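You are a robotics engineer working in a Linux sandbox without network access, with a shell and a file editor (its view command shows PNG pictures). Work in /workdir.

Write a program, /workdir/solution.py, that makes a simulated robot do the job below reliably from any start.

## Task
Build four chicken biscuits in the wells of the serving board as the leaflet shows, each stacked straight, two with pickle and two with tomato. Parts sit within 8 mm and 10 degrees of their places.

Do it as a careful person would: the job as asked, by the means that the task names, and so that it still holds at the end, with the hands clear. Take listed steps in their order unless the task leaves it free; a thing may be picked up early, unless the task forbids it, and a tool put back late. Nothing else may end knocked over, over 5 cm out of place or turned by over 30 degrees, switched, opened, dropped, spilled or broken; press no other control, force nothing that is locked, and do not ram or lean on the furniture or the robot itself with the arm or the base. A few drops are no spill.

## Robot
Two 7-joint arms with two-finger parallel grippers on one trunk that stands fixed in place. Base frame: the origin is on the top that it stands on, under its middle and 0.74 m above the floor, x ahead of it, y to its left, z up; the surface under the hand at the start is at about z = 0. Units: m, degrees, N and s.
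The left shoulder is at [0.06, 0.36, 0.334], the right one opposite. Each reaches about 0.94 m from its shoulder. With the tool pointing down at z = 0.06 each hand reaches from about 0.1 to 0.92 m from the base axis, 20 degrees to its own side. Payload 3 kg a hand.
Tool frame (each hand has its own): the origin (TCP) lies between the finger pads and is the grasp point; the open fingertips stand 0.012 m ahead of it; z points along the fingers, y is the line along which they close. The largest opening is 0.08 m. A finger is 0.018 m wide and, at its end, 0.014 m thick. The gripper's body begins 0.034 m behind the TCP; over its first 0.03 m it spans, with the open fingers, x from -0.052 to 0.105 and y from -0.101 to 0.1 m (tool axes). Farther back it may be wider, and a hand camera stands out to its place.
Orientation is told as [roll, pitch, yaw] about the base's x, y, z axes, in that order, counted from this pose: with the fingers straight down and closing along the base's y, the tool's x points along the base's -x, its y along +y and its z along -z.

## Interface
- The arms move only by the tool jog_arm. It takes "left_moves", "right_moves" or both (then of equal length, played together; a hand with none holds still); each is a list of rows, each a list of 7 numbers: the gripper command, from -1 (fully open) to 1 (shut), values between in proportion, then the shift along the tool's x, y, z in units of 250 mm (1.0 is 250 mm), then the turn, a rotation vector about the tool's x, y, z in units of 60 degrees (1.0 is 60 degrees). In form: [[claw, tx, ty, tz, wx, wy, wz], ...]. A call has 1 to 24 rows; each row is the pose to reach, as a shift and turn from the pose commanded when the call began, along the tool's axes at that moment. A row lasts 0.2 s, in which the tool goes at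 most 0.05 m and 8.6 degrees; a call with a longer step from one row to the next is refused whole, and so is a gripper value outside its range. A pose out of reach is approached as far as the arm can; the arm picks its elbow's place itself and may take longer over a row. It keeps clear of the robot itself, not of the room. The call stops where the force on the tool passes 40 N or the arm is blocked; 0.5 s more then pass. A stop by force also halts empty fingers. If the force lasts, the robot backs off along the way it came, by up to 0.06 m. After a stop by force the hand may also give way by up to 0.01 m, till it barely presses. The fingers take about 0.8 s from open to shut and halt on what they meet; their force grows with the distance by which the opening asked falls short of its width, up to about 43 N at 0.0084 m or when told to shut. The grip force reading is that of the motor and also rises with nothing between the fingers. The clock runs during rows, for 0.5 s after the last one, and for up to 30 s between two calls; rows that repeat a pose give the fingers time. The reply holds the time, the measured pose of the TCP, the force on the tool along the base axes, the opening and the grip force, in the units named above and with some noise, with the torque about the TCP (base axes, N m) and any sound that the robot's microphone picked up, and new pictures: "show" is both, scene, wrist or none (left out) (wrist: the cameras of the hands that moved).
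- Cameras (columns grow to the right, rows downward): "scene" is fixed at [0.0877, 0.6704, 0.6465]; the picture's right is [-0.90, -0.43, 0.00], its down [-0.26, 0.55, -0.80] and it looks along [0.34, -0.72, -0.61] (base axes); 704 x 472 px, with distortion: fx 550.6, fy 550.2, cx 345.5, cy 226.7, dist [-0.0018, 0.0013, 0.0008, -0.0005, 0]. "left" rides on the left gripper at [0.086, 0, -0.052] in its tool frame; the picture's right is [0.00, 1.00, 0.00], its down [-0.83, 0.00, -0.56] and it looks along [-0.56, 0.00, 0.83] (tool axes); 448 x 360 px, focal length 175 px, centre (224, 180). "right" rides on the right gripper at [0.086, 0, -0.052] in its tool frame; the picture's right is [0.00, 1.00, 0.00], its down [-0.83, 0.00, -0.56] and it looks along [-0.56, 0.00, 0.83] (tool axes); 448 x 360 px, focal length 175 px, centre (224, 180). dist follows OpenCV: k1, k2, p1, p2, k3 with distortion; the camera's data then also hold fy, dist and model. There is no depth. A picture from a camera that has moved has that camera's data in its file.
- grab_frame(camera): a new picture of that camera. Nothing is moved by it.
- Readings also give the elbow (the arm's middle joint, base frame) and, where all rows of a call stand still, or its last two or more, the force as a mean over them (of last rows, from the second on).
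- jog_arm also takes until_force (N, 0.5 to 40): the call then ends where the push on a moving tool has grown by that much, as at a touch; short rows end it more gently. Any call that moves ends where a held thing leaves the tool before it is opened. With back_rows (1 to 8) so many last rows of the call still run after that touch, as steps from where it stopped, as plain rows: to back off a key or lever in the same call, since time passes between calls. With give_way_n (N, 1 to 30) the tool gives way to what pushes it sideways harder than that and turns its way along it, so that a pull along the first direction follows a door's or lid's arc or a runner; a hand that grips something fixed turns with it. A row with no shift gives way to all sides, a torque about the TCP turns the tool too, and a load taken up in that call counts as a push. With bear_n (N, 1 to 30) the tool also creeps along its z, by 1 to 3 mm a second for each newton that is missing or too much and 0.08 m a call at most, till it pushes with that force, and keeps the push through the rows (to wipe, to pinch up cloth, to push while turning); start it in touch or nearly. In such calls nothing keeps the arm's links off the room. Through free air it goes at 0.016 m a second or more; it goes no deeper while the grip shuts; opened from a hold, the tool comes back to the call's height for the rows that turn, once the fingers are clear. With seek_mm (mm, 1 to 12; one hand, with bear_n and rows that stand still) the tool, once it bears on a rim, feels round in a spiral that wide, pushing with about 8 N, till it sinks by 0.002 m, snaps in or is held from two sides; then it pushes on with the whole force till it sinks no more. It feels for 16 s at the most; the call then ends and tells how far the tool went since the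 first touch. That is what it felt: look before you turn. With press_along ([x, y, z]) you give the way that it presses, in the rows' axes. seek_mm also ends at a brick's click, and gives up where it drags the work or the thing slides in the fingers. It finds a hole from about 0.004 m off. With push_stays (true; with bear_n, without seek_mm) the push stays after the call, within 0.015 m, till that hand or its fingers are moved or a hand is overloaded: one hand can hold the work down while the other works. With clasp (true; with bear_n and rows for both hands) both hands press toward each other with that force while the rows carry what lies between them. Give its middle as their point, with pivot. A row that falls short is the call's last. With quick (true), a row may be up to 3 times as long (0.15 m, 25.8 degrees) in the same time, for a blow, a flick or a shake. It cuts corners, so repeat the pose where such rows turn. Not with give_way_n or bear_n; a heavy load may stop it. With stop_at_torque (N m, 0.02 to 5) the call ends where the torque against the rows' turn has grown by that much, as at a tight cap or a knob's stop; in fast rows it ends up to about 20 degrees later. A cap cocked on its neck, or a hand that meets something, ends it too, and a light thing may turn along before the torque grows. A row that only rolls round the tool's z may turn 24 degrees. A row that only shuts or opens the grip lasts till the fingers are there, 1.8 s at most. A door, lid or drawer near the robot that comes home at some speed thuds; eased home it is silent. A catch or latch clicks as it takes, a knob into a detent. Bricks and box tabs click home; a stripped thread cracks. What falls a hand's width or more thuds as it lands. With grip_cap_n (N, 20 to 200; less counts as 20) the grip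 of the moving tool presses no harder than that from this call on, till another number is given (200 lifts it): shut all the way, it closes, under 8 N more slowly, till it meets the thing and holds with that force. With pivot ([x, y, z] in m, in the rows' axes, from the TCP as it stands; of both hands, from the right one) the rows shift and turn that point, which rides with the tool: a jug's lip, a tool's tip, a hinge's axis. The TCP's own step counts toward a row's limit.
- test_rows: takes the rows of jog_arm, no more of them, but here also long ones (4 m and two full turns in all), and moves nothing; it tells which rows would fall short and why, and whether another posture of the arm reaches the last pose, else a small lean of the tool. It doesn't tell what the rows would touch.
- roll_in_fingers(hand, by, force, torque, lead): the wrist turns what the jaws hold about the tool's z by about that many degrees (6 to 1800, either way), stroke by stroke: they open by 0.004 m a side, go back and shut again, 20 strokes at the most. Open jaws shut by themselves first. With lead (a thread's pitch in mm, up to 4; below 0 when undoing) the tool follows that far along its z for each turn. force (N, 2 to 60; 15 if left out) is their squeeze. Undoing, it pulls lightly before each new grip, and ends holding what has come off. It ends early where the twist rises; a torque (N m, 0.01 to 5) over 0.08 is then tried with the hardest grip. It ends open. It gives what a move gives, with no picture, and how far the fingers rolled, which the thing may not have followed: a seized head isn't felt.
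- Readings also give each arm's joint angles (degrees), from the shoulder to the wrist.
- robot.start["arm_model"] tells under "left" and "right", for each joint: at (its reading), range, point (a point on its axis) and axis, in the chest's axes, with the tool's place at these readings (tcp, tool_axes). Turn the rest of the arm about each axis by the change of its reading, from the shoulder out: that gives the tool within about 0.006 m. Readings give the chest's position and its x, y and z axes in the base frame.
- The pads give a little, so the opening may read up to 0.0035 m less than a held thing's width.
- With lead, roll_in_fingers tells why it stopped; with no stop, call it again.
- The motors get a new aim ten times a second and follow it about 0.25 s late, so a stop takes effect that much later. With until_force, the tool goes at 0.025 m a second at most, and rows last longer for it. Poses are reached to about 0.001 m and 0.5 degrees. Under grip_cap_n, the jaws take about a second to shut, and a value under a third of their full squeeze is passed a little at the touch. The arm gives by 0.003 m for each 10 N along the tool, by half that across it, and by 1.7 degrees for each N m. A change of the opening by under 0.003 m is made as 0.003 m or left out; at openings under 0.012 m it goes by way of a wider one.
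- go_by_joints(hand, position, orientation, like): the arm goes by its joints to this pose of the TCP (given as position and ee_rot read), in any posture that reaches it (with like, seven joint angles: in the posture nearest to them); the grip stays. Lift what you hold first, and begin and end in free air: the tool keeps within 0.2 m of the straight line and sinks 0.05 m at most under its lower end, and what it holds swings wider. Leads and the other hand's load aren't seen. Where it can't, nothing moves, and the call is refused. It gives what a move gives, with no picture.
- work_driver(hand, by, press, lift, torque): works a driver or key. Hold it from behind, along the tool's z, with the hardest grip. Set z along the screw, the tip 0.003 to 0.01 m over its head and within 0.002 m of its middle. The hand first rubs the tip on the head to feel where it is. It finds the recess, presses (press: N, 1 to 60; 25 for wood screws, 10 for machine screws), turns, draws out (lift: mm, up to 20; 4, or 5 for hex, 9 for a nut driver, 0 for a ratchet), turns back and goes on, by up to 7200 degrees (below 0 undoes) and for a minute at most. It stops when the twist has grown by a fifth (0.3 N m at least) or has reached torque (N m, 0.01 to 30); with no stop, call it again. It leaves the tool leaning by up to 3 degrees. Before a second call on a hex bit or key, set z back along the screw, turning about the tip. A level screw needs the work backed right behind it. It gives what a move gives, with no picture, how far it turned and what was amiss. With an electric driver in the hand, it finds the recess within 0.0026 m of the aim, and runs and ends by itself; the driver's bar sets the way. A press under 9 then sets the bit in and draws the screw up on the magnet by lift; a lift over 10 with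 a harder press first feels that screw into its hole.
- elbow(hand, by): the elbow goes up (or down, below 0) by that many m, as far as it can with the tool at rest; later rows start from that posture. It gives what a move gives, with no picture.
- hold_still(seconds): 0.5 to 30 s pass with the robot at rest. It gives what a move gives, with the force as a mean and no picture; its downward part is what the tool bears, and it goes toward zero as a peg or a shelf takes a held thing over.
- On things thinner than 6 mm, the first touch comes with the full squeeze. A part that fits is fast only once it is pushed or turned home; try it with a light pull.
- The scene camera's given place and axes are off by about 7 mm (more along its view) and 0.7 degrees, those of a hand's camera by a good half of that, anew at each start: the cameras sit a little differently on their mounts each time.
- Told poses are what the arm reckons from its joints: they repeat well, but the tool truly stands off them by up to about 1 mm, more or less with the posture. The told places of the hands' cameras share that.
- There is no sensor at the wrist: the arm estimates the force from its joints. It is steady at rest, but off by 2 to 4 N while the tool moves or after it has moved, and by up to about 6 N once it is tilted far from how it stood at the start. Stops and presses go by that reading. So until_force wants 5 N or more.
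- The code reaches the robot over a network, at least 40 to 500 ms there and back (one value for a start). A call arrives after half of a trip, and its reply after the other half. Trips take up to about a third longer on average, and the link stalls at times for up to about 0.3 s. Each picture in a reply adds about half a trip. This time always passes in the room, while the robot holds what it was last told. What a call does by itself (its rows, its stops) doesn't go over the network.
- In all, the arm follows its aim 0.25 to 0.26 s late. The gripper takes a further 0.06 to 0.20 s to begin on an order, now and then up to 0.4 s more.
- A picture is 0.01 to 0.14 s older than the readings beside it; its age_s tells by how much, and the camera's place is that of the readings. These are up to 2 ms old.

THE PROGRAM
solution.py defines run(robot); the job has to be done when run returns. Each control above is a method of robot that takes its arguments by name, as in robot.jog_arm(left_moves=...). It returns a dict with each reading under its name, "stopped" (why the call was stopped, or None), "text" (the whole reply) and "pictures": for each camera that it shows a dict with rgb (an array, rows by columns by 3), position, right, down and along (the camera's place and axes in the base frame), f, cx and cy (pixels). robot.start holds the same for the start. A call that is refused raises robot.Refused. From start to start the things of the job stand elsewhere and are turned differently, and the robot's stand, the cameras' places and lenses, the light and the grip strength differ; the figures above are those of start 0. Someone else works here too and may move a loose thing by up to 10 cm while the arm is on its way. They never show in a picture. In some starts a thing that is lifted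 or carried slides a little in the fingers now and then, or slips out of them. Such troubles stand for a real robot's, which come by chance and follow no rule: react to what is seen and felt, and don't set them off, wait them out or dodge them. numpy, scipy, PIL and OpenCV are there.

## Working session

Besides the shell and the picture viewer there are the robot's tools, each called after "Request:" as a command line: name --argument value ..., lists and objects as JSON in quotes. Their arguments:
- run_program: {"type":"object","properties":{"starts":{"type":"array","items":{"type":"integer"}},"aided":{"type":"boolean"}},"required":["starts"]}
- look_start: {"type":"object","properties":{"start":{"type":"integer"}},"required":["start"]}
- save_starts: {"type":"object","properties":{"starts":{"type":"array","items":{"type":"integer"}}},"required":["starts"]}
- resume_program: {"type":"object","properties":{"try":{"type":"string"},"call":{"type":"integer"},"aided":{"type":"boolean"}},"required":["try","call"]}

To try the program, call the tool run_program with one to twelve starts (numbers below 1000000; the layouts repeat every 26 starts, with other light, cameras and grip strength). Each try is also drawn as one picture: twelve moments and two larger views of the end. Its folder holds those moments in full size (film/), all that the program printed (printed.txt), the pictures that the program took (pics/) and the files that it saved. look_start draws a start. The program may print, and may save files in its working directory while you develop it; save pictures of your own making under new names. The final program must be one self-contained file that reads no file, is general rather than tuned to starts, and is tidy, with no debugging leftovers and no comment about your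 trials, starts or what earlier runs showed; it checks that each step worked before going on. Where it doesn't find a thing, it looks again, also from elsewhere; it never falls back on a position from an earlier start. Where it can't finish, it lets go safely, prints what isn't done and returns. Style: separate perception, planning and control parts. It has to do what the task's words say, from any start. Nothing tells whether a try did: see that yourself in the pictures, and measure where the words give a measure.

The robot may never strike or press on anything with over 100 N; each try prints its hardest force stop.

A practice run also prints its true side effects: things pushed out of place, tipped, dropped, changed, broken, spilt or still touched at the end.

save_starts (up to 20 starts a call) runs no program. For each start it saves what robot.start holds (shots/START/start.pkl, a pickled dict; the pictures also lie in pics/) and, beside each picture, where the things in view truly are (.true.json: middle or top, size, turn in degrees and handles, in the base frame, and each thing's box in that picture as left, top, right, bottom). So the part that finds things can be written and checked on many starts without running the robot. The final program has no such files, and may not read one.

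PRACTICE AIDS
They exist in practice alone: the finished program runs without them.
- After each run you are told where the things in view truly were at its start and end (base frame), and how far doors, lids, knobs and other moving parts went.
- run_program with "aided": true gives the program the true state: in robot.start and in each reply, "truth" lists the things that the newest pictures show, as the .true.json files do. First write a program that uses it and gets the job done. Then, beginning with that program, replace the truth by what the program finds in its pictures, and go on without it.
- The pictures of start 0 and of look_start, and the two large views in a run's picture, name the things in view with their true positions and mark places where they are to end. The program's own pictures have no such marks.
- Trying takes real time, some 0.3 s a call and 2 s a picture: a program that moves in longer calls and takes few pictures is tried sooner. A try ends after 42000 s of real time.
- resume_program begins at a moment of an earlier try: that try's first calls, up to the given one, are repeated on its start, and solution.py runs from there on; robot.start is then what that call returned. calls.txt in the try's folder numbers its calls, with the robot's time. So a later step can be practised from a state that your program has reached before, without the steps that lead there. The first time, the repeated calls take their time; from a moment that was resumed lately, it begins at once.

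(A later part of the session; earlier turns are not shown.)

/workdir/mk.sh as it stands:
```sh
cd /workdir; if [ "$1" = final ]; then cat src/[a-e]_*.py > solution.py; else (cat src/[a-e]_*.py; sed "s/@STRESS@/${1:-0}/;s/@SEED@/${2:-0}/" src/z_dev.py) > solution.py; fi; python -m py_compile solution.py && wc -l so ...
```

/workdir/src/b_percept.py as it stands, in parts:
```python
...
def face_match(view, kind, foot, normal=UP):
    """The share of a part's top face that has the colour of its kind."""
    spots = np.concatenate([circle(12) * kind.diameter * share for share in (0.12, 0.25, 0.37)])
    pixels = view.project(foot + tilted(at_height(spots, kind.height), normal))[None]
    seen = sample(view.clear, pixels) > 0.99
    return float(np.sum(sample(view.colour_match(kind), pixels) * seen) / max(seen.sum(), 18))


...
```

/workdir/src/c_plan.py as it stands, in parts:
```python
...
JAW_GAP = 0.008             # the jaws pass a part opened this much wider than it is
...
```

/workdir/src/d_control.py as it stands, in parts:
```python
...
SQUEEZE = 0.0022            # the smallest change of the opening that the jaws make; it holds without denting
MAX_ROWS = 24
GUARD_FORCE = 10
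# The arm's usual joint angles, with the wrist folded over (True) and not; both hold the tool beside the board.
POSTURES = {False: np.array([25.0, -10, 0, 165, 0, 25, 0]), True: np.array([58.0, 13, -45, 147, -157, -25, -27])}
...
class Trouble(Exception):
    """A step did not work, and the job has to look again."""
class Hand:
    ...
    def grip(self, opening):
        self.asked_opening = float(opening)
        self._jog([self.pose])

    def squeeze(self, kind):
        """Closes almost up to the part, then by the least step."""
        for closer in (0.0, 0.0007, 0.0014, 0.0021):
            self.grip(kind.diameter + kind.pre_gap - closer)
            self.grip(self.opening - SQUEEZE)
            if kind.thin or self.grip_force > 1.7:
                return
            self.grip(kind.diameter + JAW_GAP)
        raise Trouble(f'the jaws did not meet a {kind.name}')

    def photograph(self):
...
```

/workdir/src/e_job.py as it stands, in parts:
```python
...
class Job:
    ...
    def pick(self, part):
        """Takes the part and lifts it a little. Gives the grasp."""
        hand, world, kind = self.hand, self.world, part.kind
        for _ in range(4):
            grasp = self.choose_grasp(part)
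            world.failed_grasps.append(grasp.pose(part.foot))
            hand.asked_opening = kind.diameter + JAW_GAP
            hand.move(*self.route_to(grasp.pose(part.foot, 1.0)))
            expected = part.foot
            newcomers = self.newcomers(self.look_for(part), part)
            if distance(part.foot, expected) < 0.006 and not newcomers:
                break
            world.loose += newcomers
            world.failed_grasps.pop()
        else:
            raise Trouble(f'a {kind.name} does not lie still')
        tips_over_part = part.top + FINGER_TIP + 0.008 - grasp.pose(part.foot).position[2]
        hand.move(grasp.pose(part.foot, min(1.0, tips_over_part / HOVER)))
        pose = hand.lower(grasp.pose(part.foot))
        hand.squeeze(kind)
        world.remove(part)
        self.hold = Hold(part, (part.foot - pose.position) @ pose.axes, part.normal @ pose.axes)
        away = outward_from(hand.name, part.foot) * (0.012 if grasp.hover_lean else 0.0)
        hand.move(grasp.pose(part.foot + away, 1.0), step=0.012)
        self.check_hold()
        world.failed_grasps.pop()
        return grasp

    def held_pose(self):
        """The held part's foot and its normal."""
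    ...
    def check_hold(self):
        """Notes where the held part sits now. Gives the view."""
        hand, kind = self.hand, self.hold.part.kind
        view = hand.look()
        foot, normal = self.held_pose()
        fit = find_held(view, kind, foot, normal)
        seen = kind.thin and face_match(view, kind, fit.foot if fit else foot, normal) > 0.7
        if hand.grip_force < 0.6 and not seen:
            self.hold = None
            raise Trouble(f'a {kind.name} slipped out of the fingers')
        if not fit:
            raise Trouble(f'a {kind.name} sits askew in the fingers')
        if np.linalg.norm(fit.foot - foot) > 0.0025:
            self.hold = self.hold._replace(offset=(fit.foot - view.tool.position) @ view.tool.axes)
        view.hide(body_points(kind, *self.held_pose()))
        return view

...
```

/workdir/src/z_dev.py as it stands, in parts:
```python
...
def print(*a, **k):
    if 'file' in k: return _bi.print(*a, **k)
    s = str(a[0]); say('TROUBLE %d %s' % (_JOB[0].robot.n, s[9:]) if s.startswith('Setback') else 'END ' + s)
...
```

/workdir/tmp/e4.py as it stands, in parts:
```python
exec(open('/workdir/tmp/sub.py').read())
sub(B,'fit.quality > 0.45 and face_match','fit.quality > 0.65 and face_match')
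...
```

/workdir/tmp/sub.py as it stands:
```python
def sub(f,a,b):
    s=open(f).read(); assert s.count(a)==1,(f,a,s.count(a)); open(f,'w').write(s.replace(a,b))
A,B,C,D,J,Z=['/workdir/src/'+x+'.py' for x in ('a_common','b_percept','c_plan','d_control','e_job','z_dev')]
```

```bash
cd /workdir && ls; ls runs | head -20; grep -l " size \[" runs/*/out.txt | head; grep -h " size \[" runs/*/out.txt | head -5 | cut -c1-220; echo; grep -h "left the tool" runs/0{29,30,31,33,35,36,37,38}*/out.txt | awk '{print $5}' | sort | uniq -c | sort -rn; for f in $(grep -l "squeeze.*left the tool" runs/0[23]*/out.txt); do echo $f; grep -A1 "squeeze.*left the tool" $f | cut -c1-250; done | head -70
```

```text
__pycache__
mk.sh
pics
runs
shots
solution.py
src
start0
tmp
004_start0
005_start0
006_start0
007_start0
008_start0
008_start3
008_start6
008_start8
009_start0
009_start2
009_start3
009_start4
009_start6
009_start8
010_start3
011_start0
011_start2
011_start3
011_start4
011_start6
runs/019_start0/out.txt
runs/019_start12/out.txt
runs/020_start0/out.txt
runs/020_start12/out.txt
runs/020_start6/out.txt
    24 pick:812 t 41 l [0.4117, 0.1419, 0.0576] w 0.062 F 0.1 uit base [0.411, 0.142, 0.012] rel [0.9, 0.3, 45.6] tilt 0 size [0.054, 0.054, 0.016]
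    27 pick:822 t 44 l [0.4106, 0.1422, 0.0214] w 0.062 F 0.0 uit base [0.411, 0.142, 0.012] rel [-0.3, -0.3, 9.4] tilt 0 size [0.054, 0.054, 0.016]
    30 pick:824 t 47 l [0.4105, 0.1423, 0.0213] w 0.0533 F 1.1 uit base [0.411, 0.142, 0.012] rel [-0.4, -0.4, 9.3] tilt 0 size [0.054, 0.054, 0.016]
    32 bring:851 t 49 l [0.4108, 0.1417, 0.0573] w 0.0533 F 1.4 uit base [0.411, 0.142, 0.048] rel [-0.3, 0.2, 9.3] tilt 0 size [0.054, 0.054, 0.016]
    35 bring:862 t 53 l [0.3688, -0.098, 0.0746] w 0.0533 F 1.3 uit base [0.369, -0.098, 0.065] rel [-0.1, -0.1, 9.6] tilt 1 size [0.054, 0.054, 0.016]

    106 _jog<grip<squeeze<pick<bring
     10 grip<squeeze<pick<bring<build
      9 _jog<move<pick<bring<build
      8 _jog<move<travel<hover_over<place
      2 take_posture<take_posture<set_folded<place<~place
      2 _jog<move<set_folded<place<~place
      2 _jog<move<set_down<put_aside<bring
      1 take_posture<take_posture<take_posture<set_folded<place
      1 move<set_down<place<~place<bring
      1 _jog<move<set_down<place<~place
      1 _jog<move<hover_over<place<~place
runs/020_start6/out.txt
  !! call 136 jog_arm grip<squeeze<pick<bring t 168.8 stopped in row 1 (right hand): the held thing left the tool; the commanded pose is now the measured one [] [0.4397, -0.1809, 0.0204] [-0.7, 0.0, -0.6]
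    137 pick:845 t 169 r [0.4397, -0.1809, 0.0204] w 0.0536 F 1.9 en round [0.44, -0.181, 0.013] rel [-0.3, -0.1, 7.4] tilt 0 size [0.055, 0.055, 0.017]
--
  !! call 161 jog_arm grip<squeeze<pick<bring t 192.7 stopped in row 1 (right hand): the held thing left the tool; the commanded pose is now the measured one [] [0.3697, -0.1842, 0.0197] [0.3, -0.5, -0.6]
    162 pick:845 t 193 r [0.3697, -0.1842, 0.0197] w 0.0539 F 2.1 en round [0.37, -0.183, 0.013] rel [0.5, 1.1, 6.7] tilt 0 size [0.055, 0.055, 0.017]
runs/025_start6/out.txt
  !! call 142 jog_arm grip<squeeze<pick<bring<build t 189.1 stopped in row 1 (right hand): the held thing left the tool [] [0.3692, -0.1831, 0.0199] [-0.3, -1.1, 0.4] 2.1
    144 check_hold<~check_hold t 191 r [0.3695, -0.1836, 0.0556] w 0.0539 F 2.8 en round [0.37, -0.184, 0.048] rel [-0.6, -0.0, 16.1] tilt 1 56.5/0.2 54.0/1.5 63.0/0.2 55.9/0.0 53.9/2.1
--
  !! call 245 jog_arm grip<squeeze<pick<bring<build t 314.6 stopped in row 1 (right hand): the held thing left the tool [] [0.3716, -0.2834, 0.0187] [-0.4, -0.3, -0.4] 1.1
    247 check_hold<~check_hold t 316 r [0.3718, -0.2831, 0.0546] w 0.0459 F 1.6 to slice [0.374, -0.283, 0.044] rel [-1.9, -1.0, 14.6] tilt 0 48.4/0.0 45.9/1.1
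runs/028_start12/out.txt
  !! call 177 jog_arm grip<squeeze<pick<bring<build t 231.1 stopped in row 1 (right hand): the held thing left the tool [] [0.2272, -0.1311, 0.0203] [-1.0, -0.7, -0.5] 2.8
    179 check_hold<pick t 232 r [0.2269, -0.1313, 0.0564] w 0.054 F 2.7 en round [0.227, -0.131, 0.048] rel [0.4, -0.0, 16.9] tilt 0 56.2/0.0 54.0/2.8
--
  !! call 291 jog_arm grip<squeeze<pick<bring<build t 387.7 stopped in row 1 (right hand): the held thing left the tool [] [0.1577, -0.2314, 0.0189] [-0.2, -2.4, -1.8] 0.7
    293 check_hold<pick t 389 r [0.166, -0.2221, 0.0542] w 0.0398 F 0.9 le slice [0.164, -0.224, 0.044] rel [0.9, 0.5, 14.4] tilt 14 42.6/0.1 39.8/0.7
runs/028_start9/out.txt
  !! call 116 jog_arm grip<squeeze<pick<bring<build t 194.9 stopped in row 1 (right hand): the held thing left the tool [] [0.4312, -0.2396, 0.0196] [0.3, 1.9, 0.9] 2.4
    118 check_hold<pick t 197 r [0.4309, -0.2397, 0.0559] w 0.0538 F 2.0 en round [0.43, -0.239, 0.049] rel [0.9, 0.7, 15.4] tilt 0 56.0/0.0 53.8/2.4
--
  !! call 134 jog_arm grip<squeeze<pick<bring<build t 219.5 stopped in row 1 (right hand): the held thing left the tool [] [0.3609, -0.2318, 0.0202] [1.3, 0.9, 0.6] 2.8
    136 check_hold<pick t 221 r [0.3607, -0.2322, 0.0558] w 0.0538 F 2.6 en round [0.36, -0.233, 0.048] rel [1.0, -0.3, 16.3] tilt 0 56.0/0.0 53.8/2.8
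--
  !! call 206 jog_arm grip<squeeze<pick<bring<build t 331.7 stopped in row 1 (right hand): the held thing left the tool [] [0.4221, -0.3387, 0.019] [0.8, 1.0, 1.3] 1.3
    208 check_hold<pick t 333 r [0.4223, -0.3387, 0.0544] w 0.0401 F 1.0 le slice [0.422, -0.338, 0.043] rel [-0.1, 0.7, 15.4] tilt 1 42.8/0.0 40.1/1.3
runs/029_start1/out.txt
  !! call 260 jog_arm grip<squeeze<pick<bring<build t 330.7 stopped in row 1 (right hand): the held thing left the tool [] [0.2073, -0.2493, 0.0184] [-0.3, -0.4, -1.5] 1.0
    262 check_hold<pick t 332 r [0.2167, -0.2408, 0.0542] w 0.0395 F 0.9 le slice [0.215, -0.242, 0.044] rel [0.0, 0.3, 14.3] tilt 8 42.3/0.0 39.6/1.0
runs/029_start10/out.txt
  !! call 150 jog_arm grip<squeeze<pick<bring<build t 196.0 stopped in row 1 (right hand): the held thing left the tool [] [0.2867, -0.1343, 0.0204] [1.0, -1.6, 1.7] 3.3
    152 check_hold<pick t 197 r [0.2862, -0.1343, 0.0559] w 0.0538 F 3.1 en round [0.286, -0.135, 0.048] rel [-0.3, -0.7, 16.4] tilt 0 55.9/0.0 53.8/3.3
runs/029_start2/out.txt
  !! call 120 jog_arm grip<squeeze<pick<bring<build t 207.7 stopped in row 1 (right hand): the held thing left the tool [] [0.4436, -0.2387, 0.0199] [0.0, 1.0, 1.0] 1.9
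    122 check_hold<pick t 210 r [0.4423, -0.2393, 0.0563] w 0.0537 F 1.7 en round [0.441, -0.239, 0.049] rel [1.3, 0.3, 15.8] tilt 0 55.9/0.1 53.7/1.9
--
  !! call 250 jog_arm grip<squeeze<pick<bring<build t 411.9 stopped in row 1 (right hand): the held thing left the tool [] [0.3038, -0.3403, 0.0186] [-1.1, -0.9, -0.6] 1.4
    252 check_hold<pick t 414 r [0.304, -0.3401, 0.0547] w 0.0462 F 1.1 to slice [0.303, -0.34, 0.044] rel [-0.5, -0.8, 14.7] tilt 0 48.6/0.1 46.2/1.4
runs/029_start3/out.txt
  !! call 265 jog_arm grip<squeeze<pick<bring<build t 333.1 stopped in row 1 (right hand): the held thing left the tool [] [0.3233, -0.3412, 0.0188] [-1.9, -1.4, 0.1] 1.3
    267 check_hold<pick t 334 r [0.3227, -0.3413, 0.0543] w 0.0462 F 1.3 to slice [0.323, -0.341, 0.043] rel [0.0, -0.4, 15.3] tilt 1 48.6/0.2 46.2/1.3
runs/029_start4/out.txt
  !! call 190 jog_arm grip<squeeze<pick<bring<build t 264.3 stopped in row 1 (right hand): the held thing left the tool [] [0.2383, -0.1381, 0.0199] [0.4, -0.1, 1.4] 2.1
    192 check_hold<pick t 266 r [0.2382, -0.1372, 0.056] w 0.0541 F 2.5 en round [0.238, -0.138, 0.049] rel [-0.6, 0.6, 15.5] tilt 1 56.1/0.0 54.1/2.1
--
  !! call 251 jog_arm grip<squeeze<pick<bring<build t 344.5 stopped in row 1 (right hand): the held thing left the tool [] [0.3109, -0.2353, 0.0186] [-1.3, -0.1, 2.0] 1.9
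    253 check_hold<pick t 346 r [0.3108, -0.2356, 0.0542] w 0.0461 F 0.9 to slice [0.311, -0.236, 0.044] rel [-0.2, 0.4, 14.2] tilt 0 48.5/0.1 46.1/1.9
runs/029_start5/out.txt
  !! call 247 jog_arm grip<squeeze<pick<bring<build t 345.7 stopped in row 1 (right hand): the held thing left the tool [] [0.1513, -0.1289, 0.0201] [-0.4, -0.1, 0.2] 2.5
    249 check_hold<pick t 347 r [0.1511, -0.129, 0.0558] w 0.0538 F 2.0 en round [0.15, -0.129, 0.048] rel [-1.1, 0.0, 16.3] tilt 0 56.0/0.1 53.8/2.5
runs/029_start7/out.txt
  !! call 135 jog_arm grip<squeeze<pick<bring<build t 190.2 stopped in row 1 (right hand): the held thing left the tool [] [0.3558, -0.2238, 0.02] [1.5, 0.8, 0.2] 2.9
    137 check_hold<pick t 192 r [0.3554, -0.2241, 0.0559] w 0.0537 F 2.7 en round [0.355, -0.224, 0.048] rel [0.3, -0.1, 16.4] tilt 0 56.0/0.0 53.7/2.9
runs/029_start8/out.txt
  !! call 170 jog_arm grip<squeeze<pick<bring<build t 235.6 stopped in row 1 (right hand): the held thing left the tool [] [0.3091, -0.1355, 0.0208] [-0.1, -1.2, 0.0] 1.9
    172 check_hold<pick t 237 r [0.3096, -0.1364, 0.0552] w 0.0537 F 2.2 en round [0.31, -0.137, 0.047] rel [-0.7, -0.2, 16.7] tilt 0 56.2/0.1 54.0/1.2 62.8/0.1 55.8/0.2 53.7/1.9
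runs/030_start11/out.txt
  !! call 143 jog_arm _jog<grip<squeeze<pick<bring t 236.5 stopped in row 1 (right hand): the held thing left the tool [] [0.423, -0.1418, 0.0203] [-0.1, -1.1, -0.2] 2.7
    145 check_hold<pick t 238 r [0.4226, -0.1412, 0.0557] w 0.0538 F 2.3 en round [0.422, -0.141, 0.048] rel [0.5, 0.2, 16.2] tilt 0 56.1/0.0 53.8/2.7
--
  !! call 167 jog_arm _jog<grip<squeeze<pick<bring t 269.3 stopped in row 1 (right hand): the held thing left the tool [] [0.3523, -0.1389, 0.0201] [-1.0, 0.4, 0.0] 1.6
    172 check_hold<pick t 275 r [0.3521, -0.1389, 0.0559] w 0.0525 F 4.3 en round [0.352, -0.139, 0.048] rel [0.1, -0.0, 16.4] tilt 0 56.8/0.0 54.1/0.4 63.0/0.0 56.1/0.1 53.5/1.2 62.4/0.1 55.4/0.0 53.1/1.6 63.4/0.1 54.1/0.0 52.5/4.2
--
  !! call 194 jog_arm _jog<grip<squeeze<pick<bring t 306.7 stopped in row 1 (right hand): the held thing left the tool [] [0.282, -0.1362, 0.0195] [1.1, -0.4, 1.1] 2.4
    196 check_hold<pick t 309 r [0.2828, -0.1354, 0.0567] w 0.0531 F 2.3 en round [0.283, -0.135, 0.049] rel [-0.4, 0.3, 16.2] tilt 0 56.8/0.0 53.8/0.2 62.7/0.1 55.8/0.0 53.5/1.5 63.4/0.0 55.4/0.1 53.1/2.4
runs/030_start13/out.txt
  !! call 260 jog_arm _jog<grip<squeeze<pick<bring t 374.0 stopped in row 1 (right hand): the held thing left the tool [] [0.2928, -0.2378, 0.0184] [-2.5, 0.6, -1.9] 0.7
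    262 check_hold<pick t 376 r [0.2926, -0.2382, 0.0547] w 0.046 F 1.2 to slice [0.292, -0.238, 0.044] rel [-0.1, -0.6, 14.7] tilt 0 48.4/0.1 46.0/0.7
runs/030_start14/out.txt
```

```bash
cd /workdir && python - <<'E'
exec(open('/workdir/tmp/sub.py').read())
sub(D,'''        """Closes almost up to the part, then by the least step."""
        for closer in (0.0, 0.0007, 0.0014, 0.0021):
            self.grip(kind.diameter + kind.pre_gap - closer)
            self.grip(self.opening - SQUEEZE)
            if kind.thin or self.grip_force > 1.7:
                return
            self.grip(kind.diameter + JAW_GAP)
        raise Trouble(f'the jaws did not meet a {kind.name}')
''','''        """Closes almost up to the part, then by the least step. A grip too weak or too hard is taken anew."""
        opening = kind.diameter + kind.pre_gap
        for _ in range(6):
            self.grip(opening)
            opening = self.opening
            self.grip(opening - SQUEEZE)
            too_hard = self.grip_force > DENTING_GRIP
            if (kind.thin or self.grip_force > FIRM_GRIP) and not too_hard:
                return
            opening += 0.0008 if too_hard else -0.0008
            self.grip(kind.diameter + JAW_GAP)
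        raise Trouble(f'the jaws got no good hold of a {kind.name}')
''')
sub(D,"MAX_ROWS = 24\nGUARD_FORCE = 10\n","LOOSE_GRIP, FIRM_GRIP, DENTING_GRIP = 0.8, 1.7, 6.5\nGUARD_FORCE = 10\nMAX_ROWS = 24\n")
sub(J,'''        seen = kind.thin and face_match(view, kind, fit.foot if fit else foot, normal) > 0.7
        if hand.grip_force < 0.6 and not seen:
''','''        if kind.thin:
            seen = face_match(view, kind, fit.foot if fit else foot, normal) > 0.7
        else:
            seen = fit and fit.quality > 0.65
        if hand.grip_force < 0.6 and not seen:
''')
sub(J,'''        self.check_hold()
        world.failed_grasps.pop()
''','''        self.check_hold()
        if hand.grip_force < LOOSE_GRIP and not kind.thin:
            raise Trouble(f'a {kind.name} sits loosely in the fingers')
        world.failed_grasps.pop()
''')
E
sh mk.sh; sed -n 1,200p runs/038_start105/out.txt | grep -B4 -A16 TROUBLE | cut -c1-220
```

```text
1517 solution.py
      placed 0 [0.3373, 0.0887, 0.03] off 0.4
  grasp chicken round [0.3463, -0.1483, 0.004]  r 0.356 off 0 yaw -40 lean 0/0 fold 0 cost 0.44
    139 look_for<pick t 182 r [0.3454, -0.1486, 0.0558] w 0.0628 F 0.1 en round [0.398, -0.19, 0.013] rel [-67.0, 1.9, 51.2] tilt 0 
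    141 look_for<pick t 183 r [0.3777, -0.1246, 0.0813] w 0.0628 F 0.2 en round [0.398, -0.19, 0.013] rel [-57.8, -37.2, 76.6] tilt 0 
TROUBLE 142 a chicken round is not where it should be.
    unwound right 146 [24.0, -10.0, 0.0, 165.0, 0.0, 25.0, -0.0] ['withdraw', 'attempt', 'do', 'run']
    148 look_from<survey t 192 r [0.3504, -0.1498, 0.1807] w 0.0798 F 0.1  
    150 look_from<survey t 194 r [0.3593, -0.3397, 0.1796] w 0.0798 F 0.1  
    152 look_from<survey t 196 r [0.4311, -0.3201, 0.1703] w 0.0798 F 0.1  
    154 look_from<survey t 198 r [0.4286, -0.1493, 0.1698] w 0.0798 F 0.1  
    156 look_from<survey t 200 r [0.4299, 0.0296, 0.1699] w 0.0798 F 0.1  
    158 look_from<survey t 201 r [0.3302, 0.03, 0.1701] w 0.0798 F 0.1  
    160 look_from<find_board t 202 r [0.3801, 0.0355, 0.1894] w 0.0798 F 0.1  
  board 0.2896 0.0357 2.8
  loose [('en round', [0.276, -0.148, 0.004]), ('to slice', [0.277, -0.249, 0.004]), ('le slice', [0.207, -0.249, 0.004]), ('le slice', [0.416, -0.248, 0.004]), ('en round', [0.398, -0.191, 0.004]), ('to slice', [0.347, 
  stacks [(2, 0.8), (1, 0.8), (1, 0.4), (1, 1.6)] 
    162 look_from<find_board t 210 r [0.3801, 0.0356, 0.1907] w 0.0798 F 0.0  
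  board 0.2898 0.0350 3.1
  stacks [(2, 1.0), (1, 0.8), (1, 1.1), (1, 0.8)] 
  grasp chicken round [0.3978, -0.1907, 0.004]  r 0.378 off 0 yaw -20 lean 0/0 fold 0 cost 0.22
    165 look_for<pick t 213 r [0.397, -0.1906, 0.056] w 0.0628 F 0.0 en round [0.398, -0.19, 0.013] rel [-0.4, 0.9, 51.5] tilt 0 
```

Request:
run_program --starts '[63,91,93,61,62,64,66,70]' --aided true

```text
start 63: the program ran to its end; ended at 610 s after 434 calls; force stops 0; side effects: none; picture: runs/039_start63/film.png
truly, at the start (base frame, m): serving board middle [0.331, 0.057, 0.009], turned -89.0 degrees; biscuit base middle [0.181, 0.31, 0.012], turned -97.0 degrees; fried chicken round middle [0.213, -0.133, 0.013], turned -61.0 degrees; pickle slice middle [0.209, -0.233, 0.008], turned -30.0 degrees; biscuit base middle [0.251, 0.302, 0.012], turned -30.0 degrees; fried chicken round middle [0.282, -0.136, 0.013], turned 6.0 degrees; tomato slice middle [0.279, -0.236, 0.008], turned 37.0 degrees; biscuit crown middle [0.262, 0.401, 0.015], turned 63.0 degrees; biscuit base middle [0.32, 0.294, 0.012], turned 37.0 degrees; fried chicken round middle [0.352, -0.139, 0.013], turned 73.0 degrees; tomato slice middle [0.349, -0.239, 0.008], turned 104.0 degrees; biscuit crown middle [0.332, 0.393, 0.015], turned 130.0 degrees; biscuit base middle [0.39, 0.286, 0.012], turned 104.0 degrees; fried chicken round middle [0.422, -0.142, 0.013], turned 140.0 degrees; pickle slice middle [0.418, -0.241, 0.008], turned 171.0 degrees; biscuit crown middle [0.401, 0.385, 0.015], turned -163.0 degrees
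truly, at the end (base frame, m): serving board middle [0.331, 0.057, 0.009], turned -89.0 degrees; biscuit base middle [0.245, 0.106, 0.022], turned 116.0 degrees; fried chicken round middle [0.246, 0.006, 0.038], turned 82.0 degrees; biscuit crown middle [0.245, 0.107, 0.066], turned 136.0 degrees; biscuit base middle [0.347, 0.107, 0.022], turned -172.0 degrees; fried chicken round middle [0.345, 0.007, 0.038], turned 56.0 degrees; biscuit crown middle [0.344, 0.107, 0.066], turned -148.0 degrees; biscuit base middle [0.247, 0.005, 0.022], turned -98.0 degrees; fried chicken round middle [0.245, 0.106, 0.038], turned 32.0 degrees; biscuit crown middle [0.246, 0.006, 0.066], turned -86.0 degrees; biscuit base middle [0.346, 0.007, 0.022], turned 84.0 degrees; fried chicken round middle [0.345, 0.107, 0.038], turned 110.0 degrees; biscuit crown middle [0.346, 0.007, 0.066], turned 177.0 degrees; corn cob middle [0.417, -0.364, 0.038], turned 110.0 degrees; corn cob middle [0.417, -0.432, 0.038], turned 150.0 degrees; corn cob middle [0.335, -0.364, 0.038], turned 30.0 degrees

start 91: the program ran to its end; ended at 566 s after 439 calls; force stops 0; side effects: none; picture: runs/039_start91/film.png
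truly, at the start (base frame, m): serving board middle [0.352, 0.063, 0.009], turned -85.0 degrees; biscuit base middle [0.188, 0.254, 0.012], turned -92.0 degrees; fried chicken round middle [0.23, -0.134, 0.013], turned -63.0 degrees; pickle slice middle [0.223, -0.234, 0.008], turned -32.0 degrees; biscuit crown middle [0.191, 0.354, 0.015], turned 1.0 degrees; biscuit base middle [0.258, 0.252, 0.012], turned -25.0 degrees; fried chicken round middle [0.299, -0.139, 0.013], turned 4.0 degrees; tomato slice middle [0.293, -0.238, 0.008], turned 35.0 degrees; biscuit crown middle [0.261, 0.352, 0.015], turned 68.0 degrees; biscuit base middle [0.328, 0.25, 0.012], turned 42.0 degrees; fried chicken round middle [0.369, -0.143, 0.013], turned 71.0 degrees; tomato slice middle [0.363, -0.243, 0.008], turned 102.0 degrees; biscuit crown middle [0.331, 0.35, 0.015], turned 135.0 degrees; biscuit base middle [0.398, 0.248, 0.012], turned 109.0 degrees; fried chicken round middle [0.439, -0.148, 0.013], turned 138.0 degrees; pickle slice middle [0.433, -0.247, 0.008], turned 169.0 degrees
truly, at the end (base frame, m): serving board middle [0.352, 0.063, 0.009], turned -85.0 degrees; biscuit base middle [0.262, 0.105, 0.022], turned 121.0 degrees; fried chicken round middle [0.271, 0.005, 0.038], turned 84.0 degrees; pickle slice middle [0.37, 0.015, 0.051], turned 171.0 degrees; biscuit crown middle [0.261, 0.106, 0.066], turned 173.0 degrees; biscuit base middle [0.363, 0.114, 0.022], turned -166.0 degrees; fried chicken round middle [0.37, 0.014, 0.038], turned -35.0 degrees; tomato slice middle [0.272, 0.005, 0.051], turned 158.0 degrees; biscuit crown middle [0.361, 0.114, 0.066], turned -70.0 degrees; biscuit base middle [0.271, 0.006, 0.022], turned -95.0 degrees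; fried chicken round middle [0.261, 0.106, 0.038], turned 31.0 degrees; tomato slice middle [0.361, 0.114, 0.051], turned 162.0 degrees; biscuit crown middle [0.271, 0.006, 0.066], turned -2.0 degrees; biscuit base middle [0.372, 0.015, 0.022], turned 80.0 degrees; fried chicken round middle [0.361, 0.114, 0.038], turned 168.0 degrees; biscuit crown middle [0.371, 0.015, 0.066], turned -127.0 degrees

start 93: the program ran to its end; ended at 602 s after 420 calls; force stops 0; side effects: none; picture: runs/039_start93/film.png
truly, at the start (base frame, m): serving board middle [0.299, 0.04, 0.009], turned -86.0 degrees; biscuit base middle [0.217, 0.23, 0.012], turned -83.0 degrees; fried chicken round middle [0.227, -0.15, 0.013], turned -58.0 degrees; pickle slice middle [0.228, -0.25, 0.008], turned -27.0 degrees; biscuit crown middle [0.206, 0.33, 0.015], turned 10.0 degrees; biscuit base middle [0.287, 0.238, 0.012], turned -16.0 degrees; fried chicken round middle [0.297, -0.149, 0.013], turned 9.0 degrees; tomato slice middle [0.298, -0.249, 0.008], turned 40.0 degrees; biscuit crown middle [0.275, 0.338, 0.015], turned 77.0 degrees; biscuit base middle [0.356, 0.246, 0.012], turned 51.0 degrees; fried chicken round middle [0.367, -0.148, 0.013], turned 76.0 degrees; tomato slice middle [0.368, -0.248, 0.008], turned 107.0 degrees; biscuit crown middle [0.345, 0.346, 0.015], turned 144.0 degrees; biscuit base middle [0.426, 0.254, 0.012], turned 118.0 degrees; fried chicken round middle [0.437, -0.147, 0.013], turned 143.0 degrees; pickle slice middle [0.438, -0.247, 0.008], turned 174.0 degrees
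truly, at the end (base frame, m): serving board middle [0.299, 0.04, 0.009], turned -86.0 degrees; biscuit base middle [0.211, 0.083, 0.022], turned 116.0 degrees; fried chicken round middle [0.219, -0.017, 0.038], turned 90.0 degrees; biscuit crown middle [0.21, 0.083, 0.066], turned -148.0 degrees; biscuit base middle [0.312, 0.091, 0.022], turned -168.0 degrees; fried chicken round middle [0.318, -0.008, 0.038], turned 48.0 degrees; tomato slice middle [0.219, -0.016, 0.051], turned 165.0 degrees; biscuit crown middle [0.31, 0.091, 0.066], turned -67.0 degrees; biscuit base middle [0.22, -0.016, 0.022], turned 80.0 degrees; fried chicken round middle [0.211, 0.084, 0.038], turned 115.0 degrees; biscuit crown middle [0.218, -0.017, 0.066], turned -7.0 degrees; biscuit base middle [0.319, -0.009, 0.022], turned 138.0 degrees; fried chicken round middle [0.311, 0.091, 0.038], turned 112.0 degrees; biscuit crown middle [0.316, -0.008, 0.066], turned -129.0 degrees; corn cob middle [0.417, -0.364, 0.038], turned 110.0 degrees; corn cob middle [0.417, -0.432, 0.038], turned 150.0 degrees

start 61: the program ran to its end; ended at 536 s after 395 calls; force stops 0; side effects: none; picture: runs/039_start61/film.png
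truly, at the start (base frame, m): serving board middle [0.355, -0.034, 0.009], turned 91.0 degrees; biscuit base middle [0.216, 0.166, 0.012], turned -77.0 degrees; fried chicken round middle [0.221, -0.221, 0.013], turned -64.0 degrees; pickle slice middle [0.213, -0.321, 0.008], turned -33.0 degrees; biscuit crown middle [0.194, 0.263, 0.015], turned 16.0 degrees; biscuit base middle [0.284, 0.181, 0.012], turned -10.0 degrees; fried chicken round middle [0.291, -0.227, 0.013], turned 3.0 degrees; tomato slice middle [0.282, -0.327, 0.008], turned 34.0 degrees; biscuit crown middle [0.262, 0.279, 0.015], turned 83.0 degrees; biscuit base middle [0.353, 0.197, 0.012], turned 57.0 degrees; fried chicken round middle [0.36, -0.233, 0.013], turned 70.0 degrees; tomato slice middle [0.352, -0.333, 0.008], turned 101.0 degrees; biscuit crown middle [0.331, 0.294, 0.015], turned 150.0 degrees; biscuit base middle [0.421, 0.212, 0.012], turned 124.0 degrees; fried chicken round middle [0.43, -0.239, 0.013], turned 137.0 degrees; pickle slice middle [0.422, -0.338, 0.008], turned 168.0 degrees
truly, at the end (base frame, m): serving board middle [0.355, -0.034, 0.009], turned 91.0 degrees; biscuit base middle [0.339, 0.016, 0.022], turned 124.0 degrees; fried chicken round middle [0.341, -0.085, 0.038], turned 85.0 degrees; biscuit crown middle [0.337, 0.017, 0.066], turned -149.0 degrees; biscuit base middle [0.439, 0.018, 0.022], turned -151.0 degrees; fried chicken round middle [0.34, 0.015, 0.038], turned 143.0 degrees; tomato slice middle [0.341, -0.084, 0.051], turned -174.0 degrees; biscuit crown middle [0.437, 0.019, 0.066], turned -76.0 degrees; biscuit base middle [0.341, -0.084, 0.022], turned 87.0 degrees; fried chicken round middle [0.441, -0.085, 0.038], turned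 40.0 degrees; biscuit crown middle [0.34, -0.083, 0.066], turned -6.0 degrees; biscuit base middle [0.439, -0.082, 0.022], turned 144.0 degrees; fried chicken round middle [0.44, 0.015, 0.038], turned 117.0 degrees; pickle slice middle [0.441, -0.083, 0.051], turned -152.0 degrees; biscuit crown middle [0.439, -0.082, 0.066], turned 176.0 degrees; corn cob middle [0.417, -0.464, 0.038], turned 110.0 degrees

start 62: the program ran to its end; ended at 628 s after 408 calls; force stops 0; side effects: none; picture: runs/039_start62/film.png
truly, at the start (base frame, m): serving board middle [0.352, 0.05, 0.009], turned -88.0 degrees; biscuit base middle [0.188, 0.264, 0.012], turned -97.0 degrees; fried chicken round middle [0.217, -0.138, 0.013], turned -56.0 degrees; pickle slice middle [0.221, -0.238, 0.008], turned -25.0 degrees; biscuit crown middle [0.2, 0.363, 0.015], turned -4.0 degrees; biscuit base middle [0.257, 0.256, 0.012], turned -30.0 degrees; fried chicken round middle [0.287, -0.135, 0.013], turned 11.0 degrees; tomato slice middle [0.291, -0.234, 0.008], turned 42.0 degrees; biscuit crown middle [0.269, 0.355, 0.015], turned 63.0 degrees; biscuit base middle [0.327, 0.247, 0.012], turned 37.0 degrees; fried chicken round middle [0.357, -0.131, 0.013], turned 78.0 degrees; tomato slice middle [0.361, -0.231, 0.008], turned 109.0 degrees; biscuit crown middle [0.339, 0.347, 0.015], turned 130.0 degrees; biscuit base middle [0.396, 0.239, 0.012], turned 104.0 degrees; fried chicken round middle [0.426, -0.128, 0.013], turned 145.0 degrees; pickle slice middle [0.431, -0.228, 0.008], turned 176.0 degrees
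truly, at the end (base frame, m): serving board middle [0.352, 0.05, 0.009], turned -88.0 degrees; biscuit base middle [0.265, 0.097, 0.022], turned 120.0 degrees; fried chicken round middle [0.268, -0.002, 0.038], turned 89.0 degrees; pickle slice middle [0.368, -0.001, 0.051], turned 177.0 degrees; biscuit crown middle [0.264, 0.097, 0.066], turned -175.0 degrees; biscuit base middle [0.365, 0.099, 0.022], turned -162.0 degrees; fried chicken round middle [0.367, 0.001, 0.038], turned 50.0 degrees; tomato slice middle [0.267, -0.002, 0.051], turned -157.0 degrees; biscuit crown middle [0.364, 0.1, 0.066], turned -75.0 degrees; biscuit base middle [0.268, -0.003, 0.022], turned -100.0 degrees; fried chicken round middle [0.265, 0.098, 0.038], turned 118.0 degrees; tomato slice middle [0.365, 0.1, 0.051], turned 78.0 degrees; biscuit crown middle [0.267, -0.004, 0.066], turned -87.0 degrees; biscuit base middle [0.368, -0.001, 0.022], turned 84.0 degrees; fried chicken round middle [0.362, 0.1, 0.038], turned 115.0 degrees; biscuit crown middle [0.367, -0.001, 0.066], turned 177.0 degrees

start 64: the program ran to its end; ended at 656 s after 471 calls; force stops 0; side effects: none; picture: runs/039_start64/film.png
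truly, at the start (base frame, m): serving board middle [0.33, 0.057, 0.009], turned -85.0 degrees; biscuit base middle [0.174, 0.295, 0.012], turned -97.0 degrees; fried chicken round middle [0.157, -0.132, 0.013], turned -59.0 degrees; pickle slice middle [0.158, -0.232, 0.008], turned -28.0 degrees; biscuit crown middle [0.186, 0.394, 0.015], turned -4.0 degrees; biscuit base middle [0.244, 0.286, 0.012], turned -30.0 degrees; fried chicken round middle [0.227, -0.131, 0.013], turned 8.0 degrees; tomato slice middle [0.228, -0.231, 0.008], turned 39.0 degrees; biscuit crown middle [0.256, 0.385, 0.015], turned 63.0 degrees; biscuit base middle [0.313, 0.278, 0.012], turned 37.0 degrees; fried chicken round middle [0.297, -0.131, 0.013], turned 75.0 degrees; tomato slice middle [0.298, -0.231, 0.008], turned 106.0 degrees; biscuit crown middle [0.325, 0.377, 0.015], turned 130.0 degrees; biscuit base middle [0.383, 0.269, 0.012], turned 104.0 degrees; fried chicken round middle [0.367, -0.13, 0.013], turned 142.0 degrees; pickle slice middle [0.368, -0.23, 0.008], turned 173.0 degrees
truly, at the end (base frame, m): serving board middle [0.33, 0.057, 0.009], turned -85.0 degrees; biscuit base middle [0.242, 0.099, 0.022], turned 102.0 degrees; fried chicken round middle [0.25, 0.0, 0.038], turned 124.0 degrees; biscuit crown middle [0.239, 0.099, 0.066], turned -148.0 degrees; biscuit base middle [0.34, 0.107, 0.022], turned -168.0 degrees; fried chicken round middle [0.35, 0.008, 0.038], turned 134.0 degrees; biscuit crown middle [0.339, 0.109, 0.066], turned -75.0 degrees; biscuit base middle [0.25, -0.001, 0.022], turned -96.0 degrees; fried chicken round middle [0.242, 0.099, 0.038], turned 115.0 degrees; biscuit crown middle [0.25, 0.0, 0.066], turned -83.0 degrees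; biscuit base middle [0.349, 0.008, 0.022], turned 84.0 degrees; fried chicken round middle [0.341, 0.108, 0.038], turned 172.0 degrees; biscuit crown middle [0.348, 0.009, 0.066], turned 177.0 degrees; corn cob middle [0.417, -0.364, 0.038], turned 110.0 degrees; corn cob middle [0.417, -0.432, 0.038], turned 150.0 degrees; corn cob middle [0.335, -0.364, 0.038], turned 30.0 degrees

start 66: the program ran to its end; ended at 530 s after 412 calls; force stops 0; side effects: none; picture: runs/039_start66/film.png
truly, at the start (base frame, m): serving board middle [0.316, -0.037, 0.009], turned -89.0 degrees; biscuit base middle [0.208, 0.196, 0.012], turned -94.0 degrees; fried chicken round middle [0.228, -0.236, 0.013], turned -56.0 degrees; pickle slice middle [0.233, -0.336, 0.008], turned -25.0 degrees; biscuit crown middle [0.215, 0.296, 0.015], turned -1.0 degrees; biscuit base middle [0.278, 0.191, 0.012], turned -27.0 degrees; fried chicken round middle [0.297, -0.232, 0.013], turned 11.0 degrees; tomato slice middle [0.303, -0.332, 0.008], turned 42.0 degrees; biscuit crown middle [0.285, 0.291, 0.015], turned 66.0 degrees; biscuit base middle [0.348, 0.187, 0.012], turned 40.0 degrees; fried chicken round middle [0.367, -0.228, 0.013], turned 78.0 degrees; tomato slice middle [0.373, -0.327, 0.008], turned 109.0 degrees; biscuit crown middle [0.354, 0.286, 0.015], turned 133.0 degrees; biscuit base middle [0.418, 0.182, 0.012], turned 107.0 degrees; fried chicken round middle [0.437, -0.223, 0.013], turned 145.0 degrees; pickle slice middle [0.443, -0.323, 0.008], turned 176.0 degrees
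truly, at the end (base frame, m): serving board middle [0.316, -0.037, 0.009], turned -89.0 degrees; biscuit base middle [0.229, 0.011, 0.022], turned 124.0 degrees; fried chicken round middle [0.233, -0.089, 0.038], turned 88.0 degrees; pickle slice middle [0.332, -0.088, 0.051], turned 107.0 degrees; biscuit crown middle [0.229, 0.01, 0.066], turned -148.0 degrees; biscuit base middle [0.331, 0.013, 0.022], turned -169.0 degrees; fried chicken round middle [0.331, -0.086, 0.038], turned 143.0 degrees; tomato slice middle [0.231, -0.089, 0.051], turned 138.0 degrees; biscuit crown middle [0.33, 0.012, 0.066], turned -67.0 degrees; biscuit base middle [0.232, -0.09, 0.022], turned 10.0 degrees; fried chicken round middle [0.231, 0.011, 0.038], turned 119.0 degrees; biscuit crown middle [0.231, -0.09, 0.066], turned -2.0 degrees; biscuit base middle [0.331, -0.088, 0.022], turned 138.0 degrees; fried chicken round middle [0.33, 0.014, 0.038], turned 115.0 degrees; biscuit crown middle [0.329, -0.088, 0.066], turned -129.0 degrees; corn cob middle [0.417, -0.464, 0.038], turned 110.0 degrees

start 70: the program ran to its end; ended at 538 s after 428 calls; force stops 0; side effects: none; picture: runs/039_start70/film.png
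truly, at the start (base frame, m): serving board middle [0.345, 0.063, 0.009], turned -90.0 degrees; biscuit base middle [0.21, 0.288, 0.012], turned -90.0 degrees; fried chicken round middle [0.213, -0.131, 0.013], turned -62.0 degrees; pickle slice middle [0.208, -0.23, 0.008], turned -31.0 degrees; biscuit crown middle [0.21, 0.388, 0.015], turned 3.0 degrees; biscuit base middle [0.28, 0.287, 0.012], turned -23.0 degrees; fried chicken round middle [0.283, -0.134, 0.013], turned 5.0 degrees; tomato slice middle [0.278, -0.234, 0.008], turned 36.0 degrees; biscuit crown middle [0.28, 0.387, 0.015], turned 70.0 degrees; biscuit base middle [0.35, 0.287, 0.012], turned 44.0 degrees; fried chicken round middle [0.353, -0.137, 0.013], turned 72.0 degrees; tomato slice middle [0.348, -0.237, 0.008], turned 103.0 degrees; biscuit crown middle [0.35, 0.387, 0.015], turned 137.0 degrees; biscuit base middle [0.42, 0.286, 0.012], turned 111.0 degrees; fried chicken round middle [0.423, -0.141, 0.013], turned 139.0 degrees; pickle slice middle [0.418, -0.241, 0.008], turned 170.0 degrees
truly, at the end (base frame, m): serving board middle [0.345, 0.063, 0.009], turned -90.0 degrees; biscuit base middle [0.259, 0.112, 0.022], turned 116.0 degrees; fried chicken round middle [0.261, 0.012, 0.038], turned 82.0 degrees; biscuit crown middle [0.258, 0.112, 0.066], turned -166.0 degrees; biscuit base middle [0.361, 0.113, 0.022], turned -165.0 degrees; fried chicken round middle [0.361, 0.013, 0.038], turned -34.0 degrees; biscuit crown middle [0.359, 0.113, 0.066], turned -147.0 degrees; biscuit base middle [0.261, 0.012, 0.022], turned -102.0 degrees; fried chicken round middle [0.259, 0.112, 0.038], turned 33.0 degrees; biscuit crown middle [0.26, 0.013, 0.066], turned -78.0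 degrees; biscuit base middle [0.36, 0.012, 0.022], turned 81.0 degrees; fried chicken round middle [0.36, 0.112, 0.038], turned 169.0 degrees; biscuit crown middle [0.359, 0.013, 0.066], turned 173.0 degrees; corn cob middle [0.417, -0.364, 0.038], turned 110.0 degrees; corn cob middle [0.417, -0.432, 0.038], turned 150.0 degrees; corn cob middle [0.335, -0.364, 0.038], turned 30.0 degrees
```

```bash
cd /workdir && python tmp/res.py 039; python - <<'E'
import re,glob,numpy as np,collections
F=[];N=[]
for f in sorted(glob.glob('/workdir/runs/039*/out.txt')):
    for l in open(f):
        if 'check_hold<pick' in l and 'slice' not in l:
            sq=re.findall(r'([\d.]+)/([\d.-]+)',l); F.append(max(float(x[1]) for x in sq)); N.append((len(sq)+1)//3)
            if F[-1]>5 or N[-1]>3: print(f[14:25],l.strip()[-130:])
print(np.percentile(F,[0,5,50,95,100]),collections.Counter(N))
E
```

```text
039_start61 t 533 placed 15 max 2.6 tilt 0 placings 16 board err 1.4 slid ['286:slice x-5 z0 t0']
039_start62 t 625 placed 15 max 3.3 tilt 0 placings 16 board err 1.3 slid []
039_start63 t 606 placed 15 max 2.3 tilt 0 placings 16 board err 1.1 slid []
039_start64 t 653 placed 15 max 2.0 tilt 0 placings 16 board err 1.2 slid []
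039_start66 t 526 placed 15 max 1.9 tilt 0 placings 16 board err 1.0 slid []
039_start70 t 535 placed 15 max 2.2 tilt 0 placings 16 board err 1.1 slid []
039_start91 t 562 placed 15 max 2.1 tilt 0 placings 16 board err 0.9 slid []
      TROUBLE 31 a biscuit base is not where it should be.
039_start93 t 599 placed 15 max 2.3 tilt 0 placings 16 board err 0.9 slid []
[1.8 1.9 2.9 4.5 5. ] Counter({1: 62, 2: 39, 3: 3})
```

```bash
cd /workdir && sh mk.sh 0.008 7; cat tmp/st.py | head -30
```

```text
1517 solution.py
"""compact stress summary"""
import sys,glob,re,collections,subprocess
for l in subprocess.run(['python','/workdir/tmp/res.py']+sys.argv[1:],capture_output=True,text=True).stdout.splitlines():
    if 'slipped out' in l or 'DROP' in l or ('TROUBLE' in l and 'hand was' in l): continue
    l=re.sub(r'biscuit |fried |_jog<|the force on the tool changed by as much as was asked','',l); l=re.sub(r' +',' ',l)[:150]
    if l!=globals().get('last'): print(l)
    last=l
for f in [f for p in sys.argv[1:] for f in sorted(glob.glob(f'/workdir/runs/{p}*/out.txt'))]: print(open(f).read().count('DROP'),end=' ')
```

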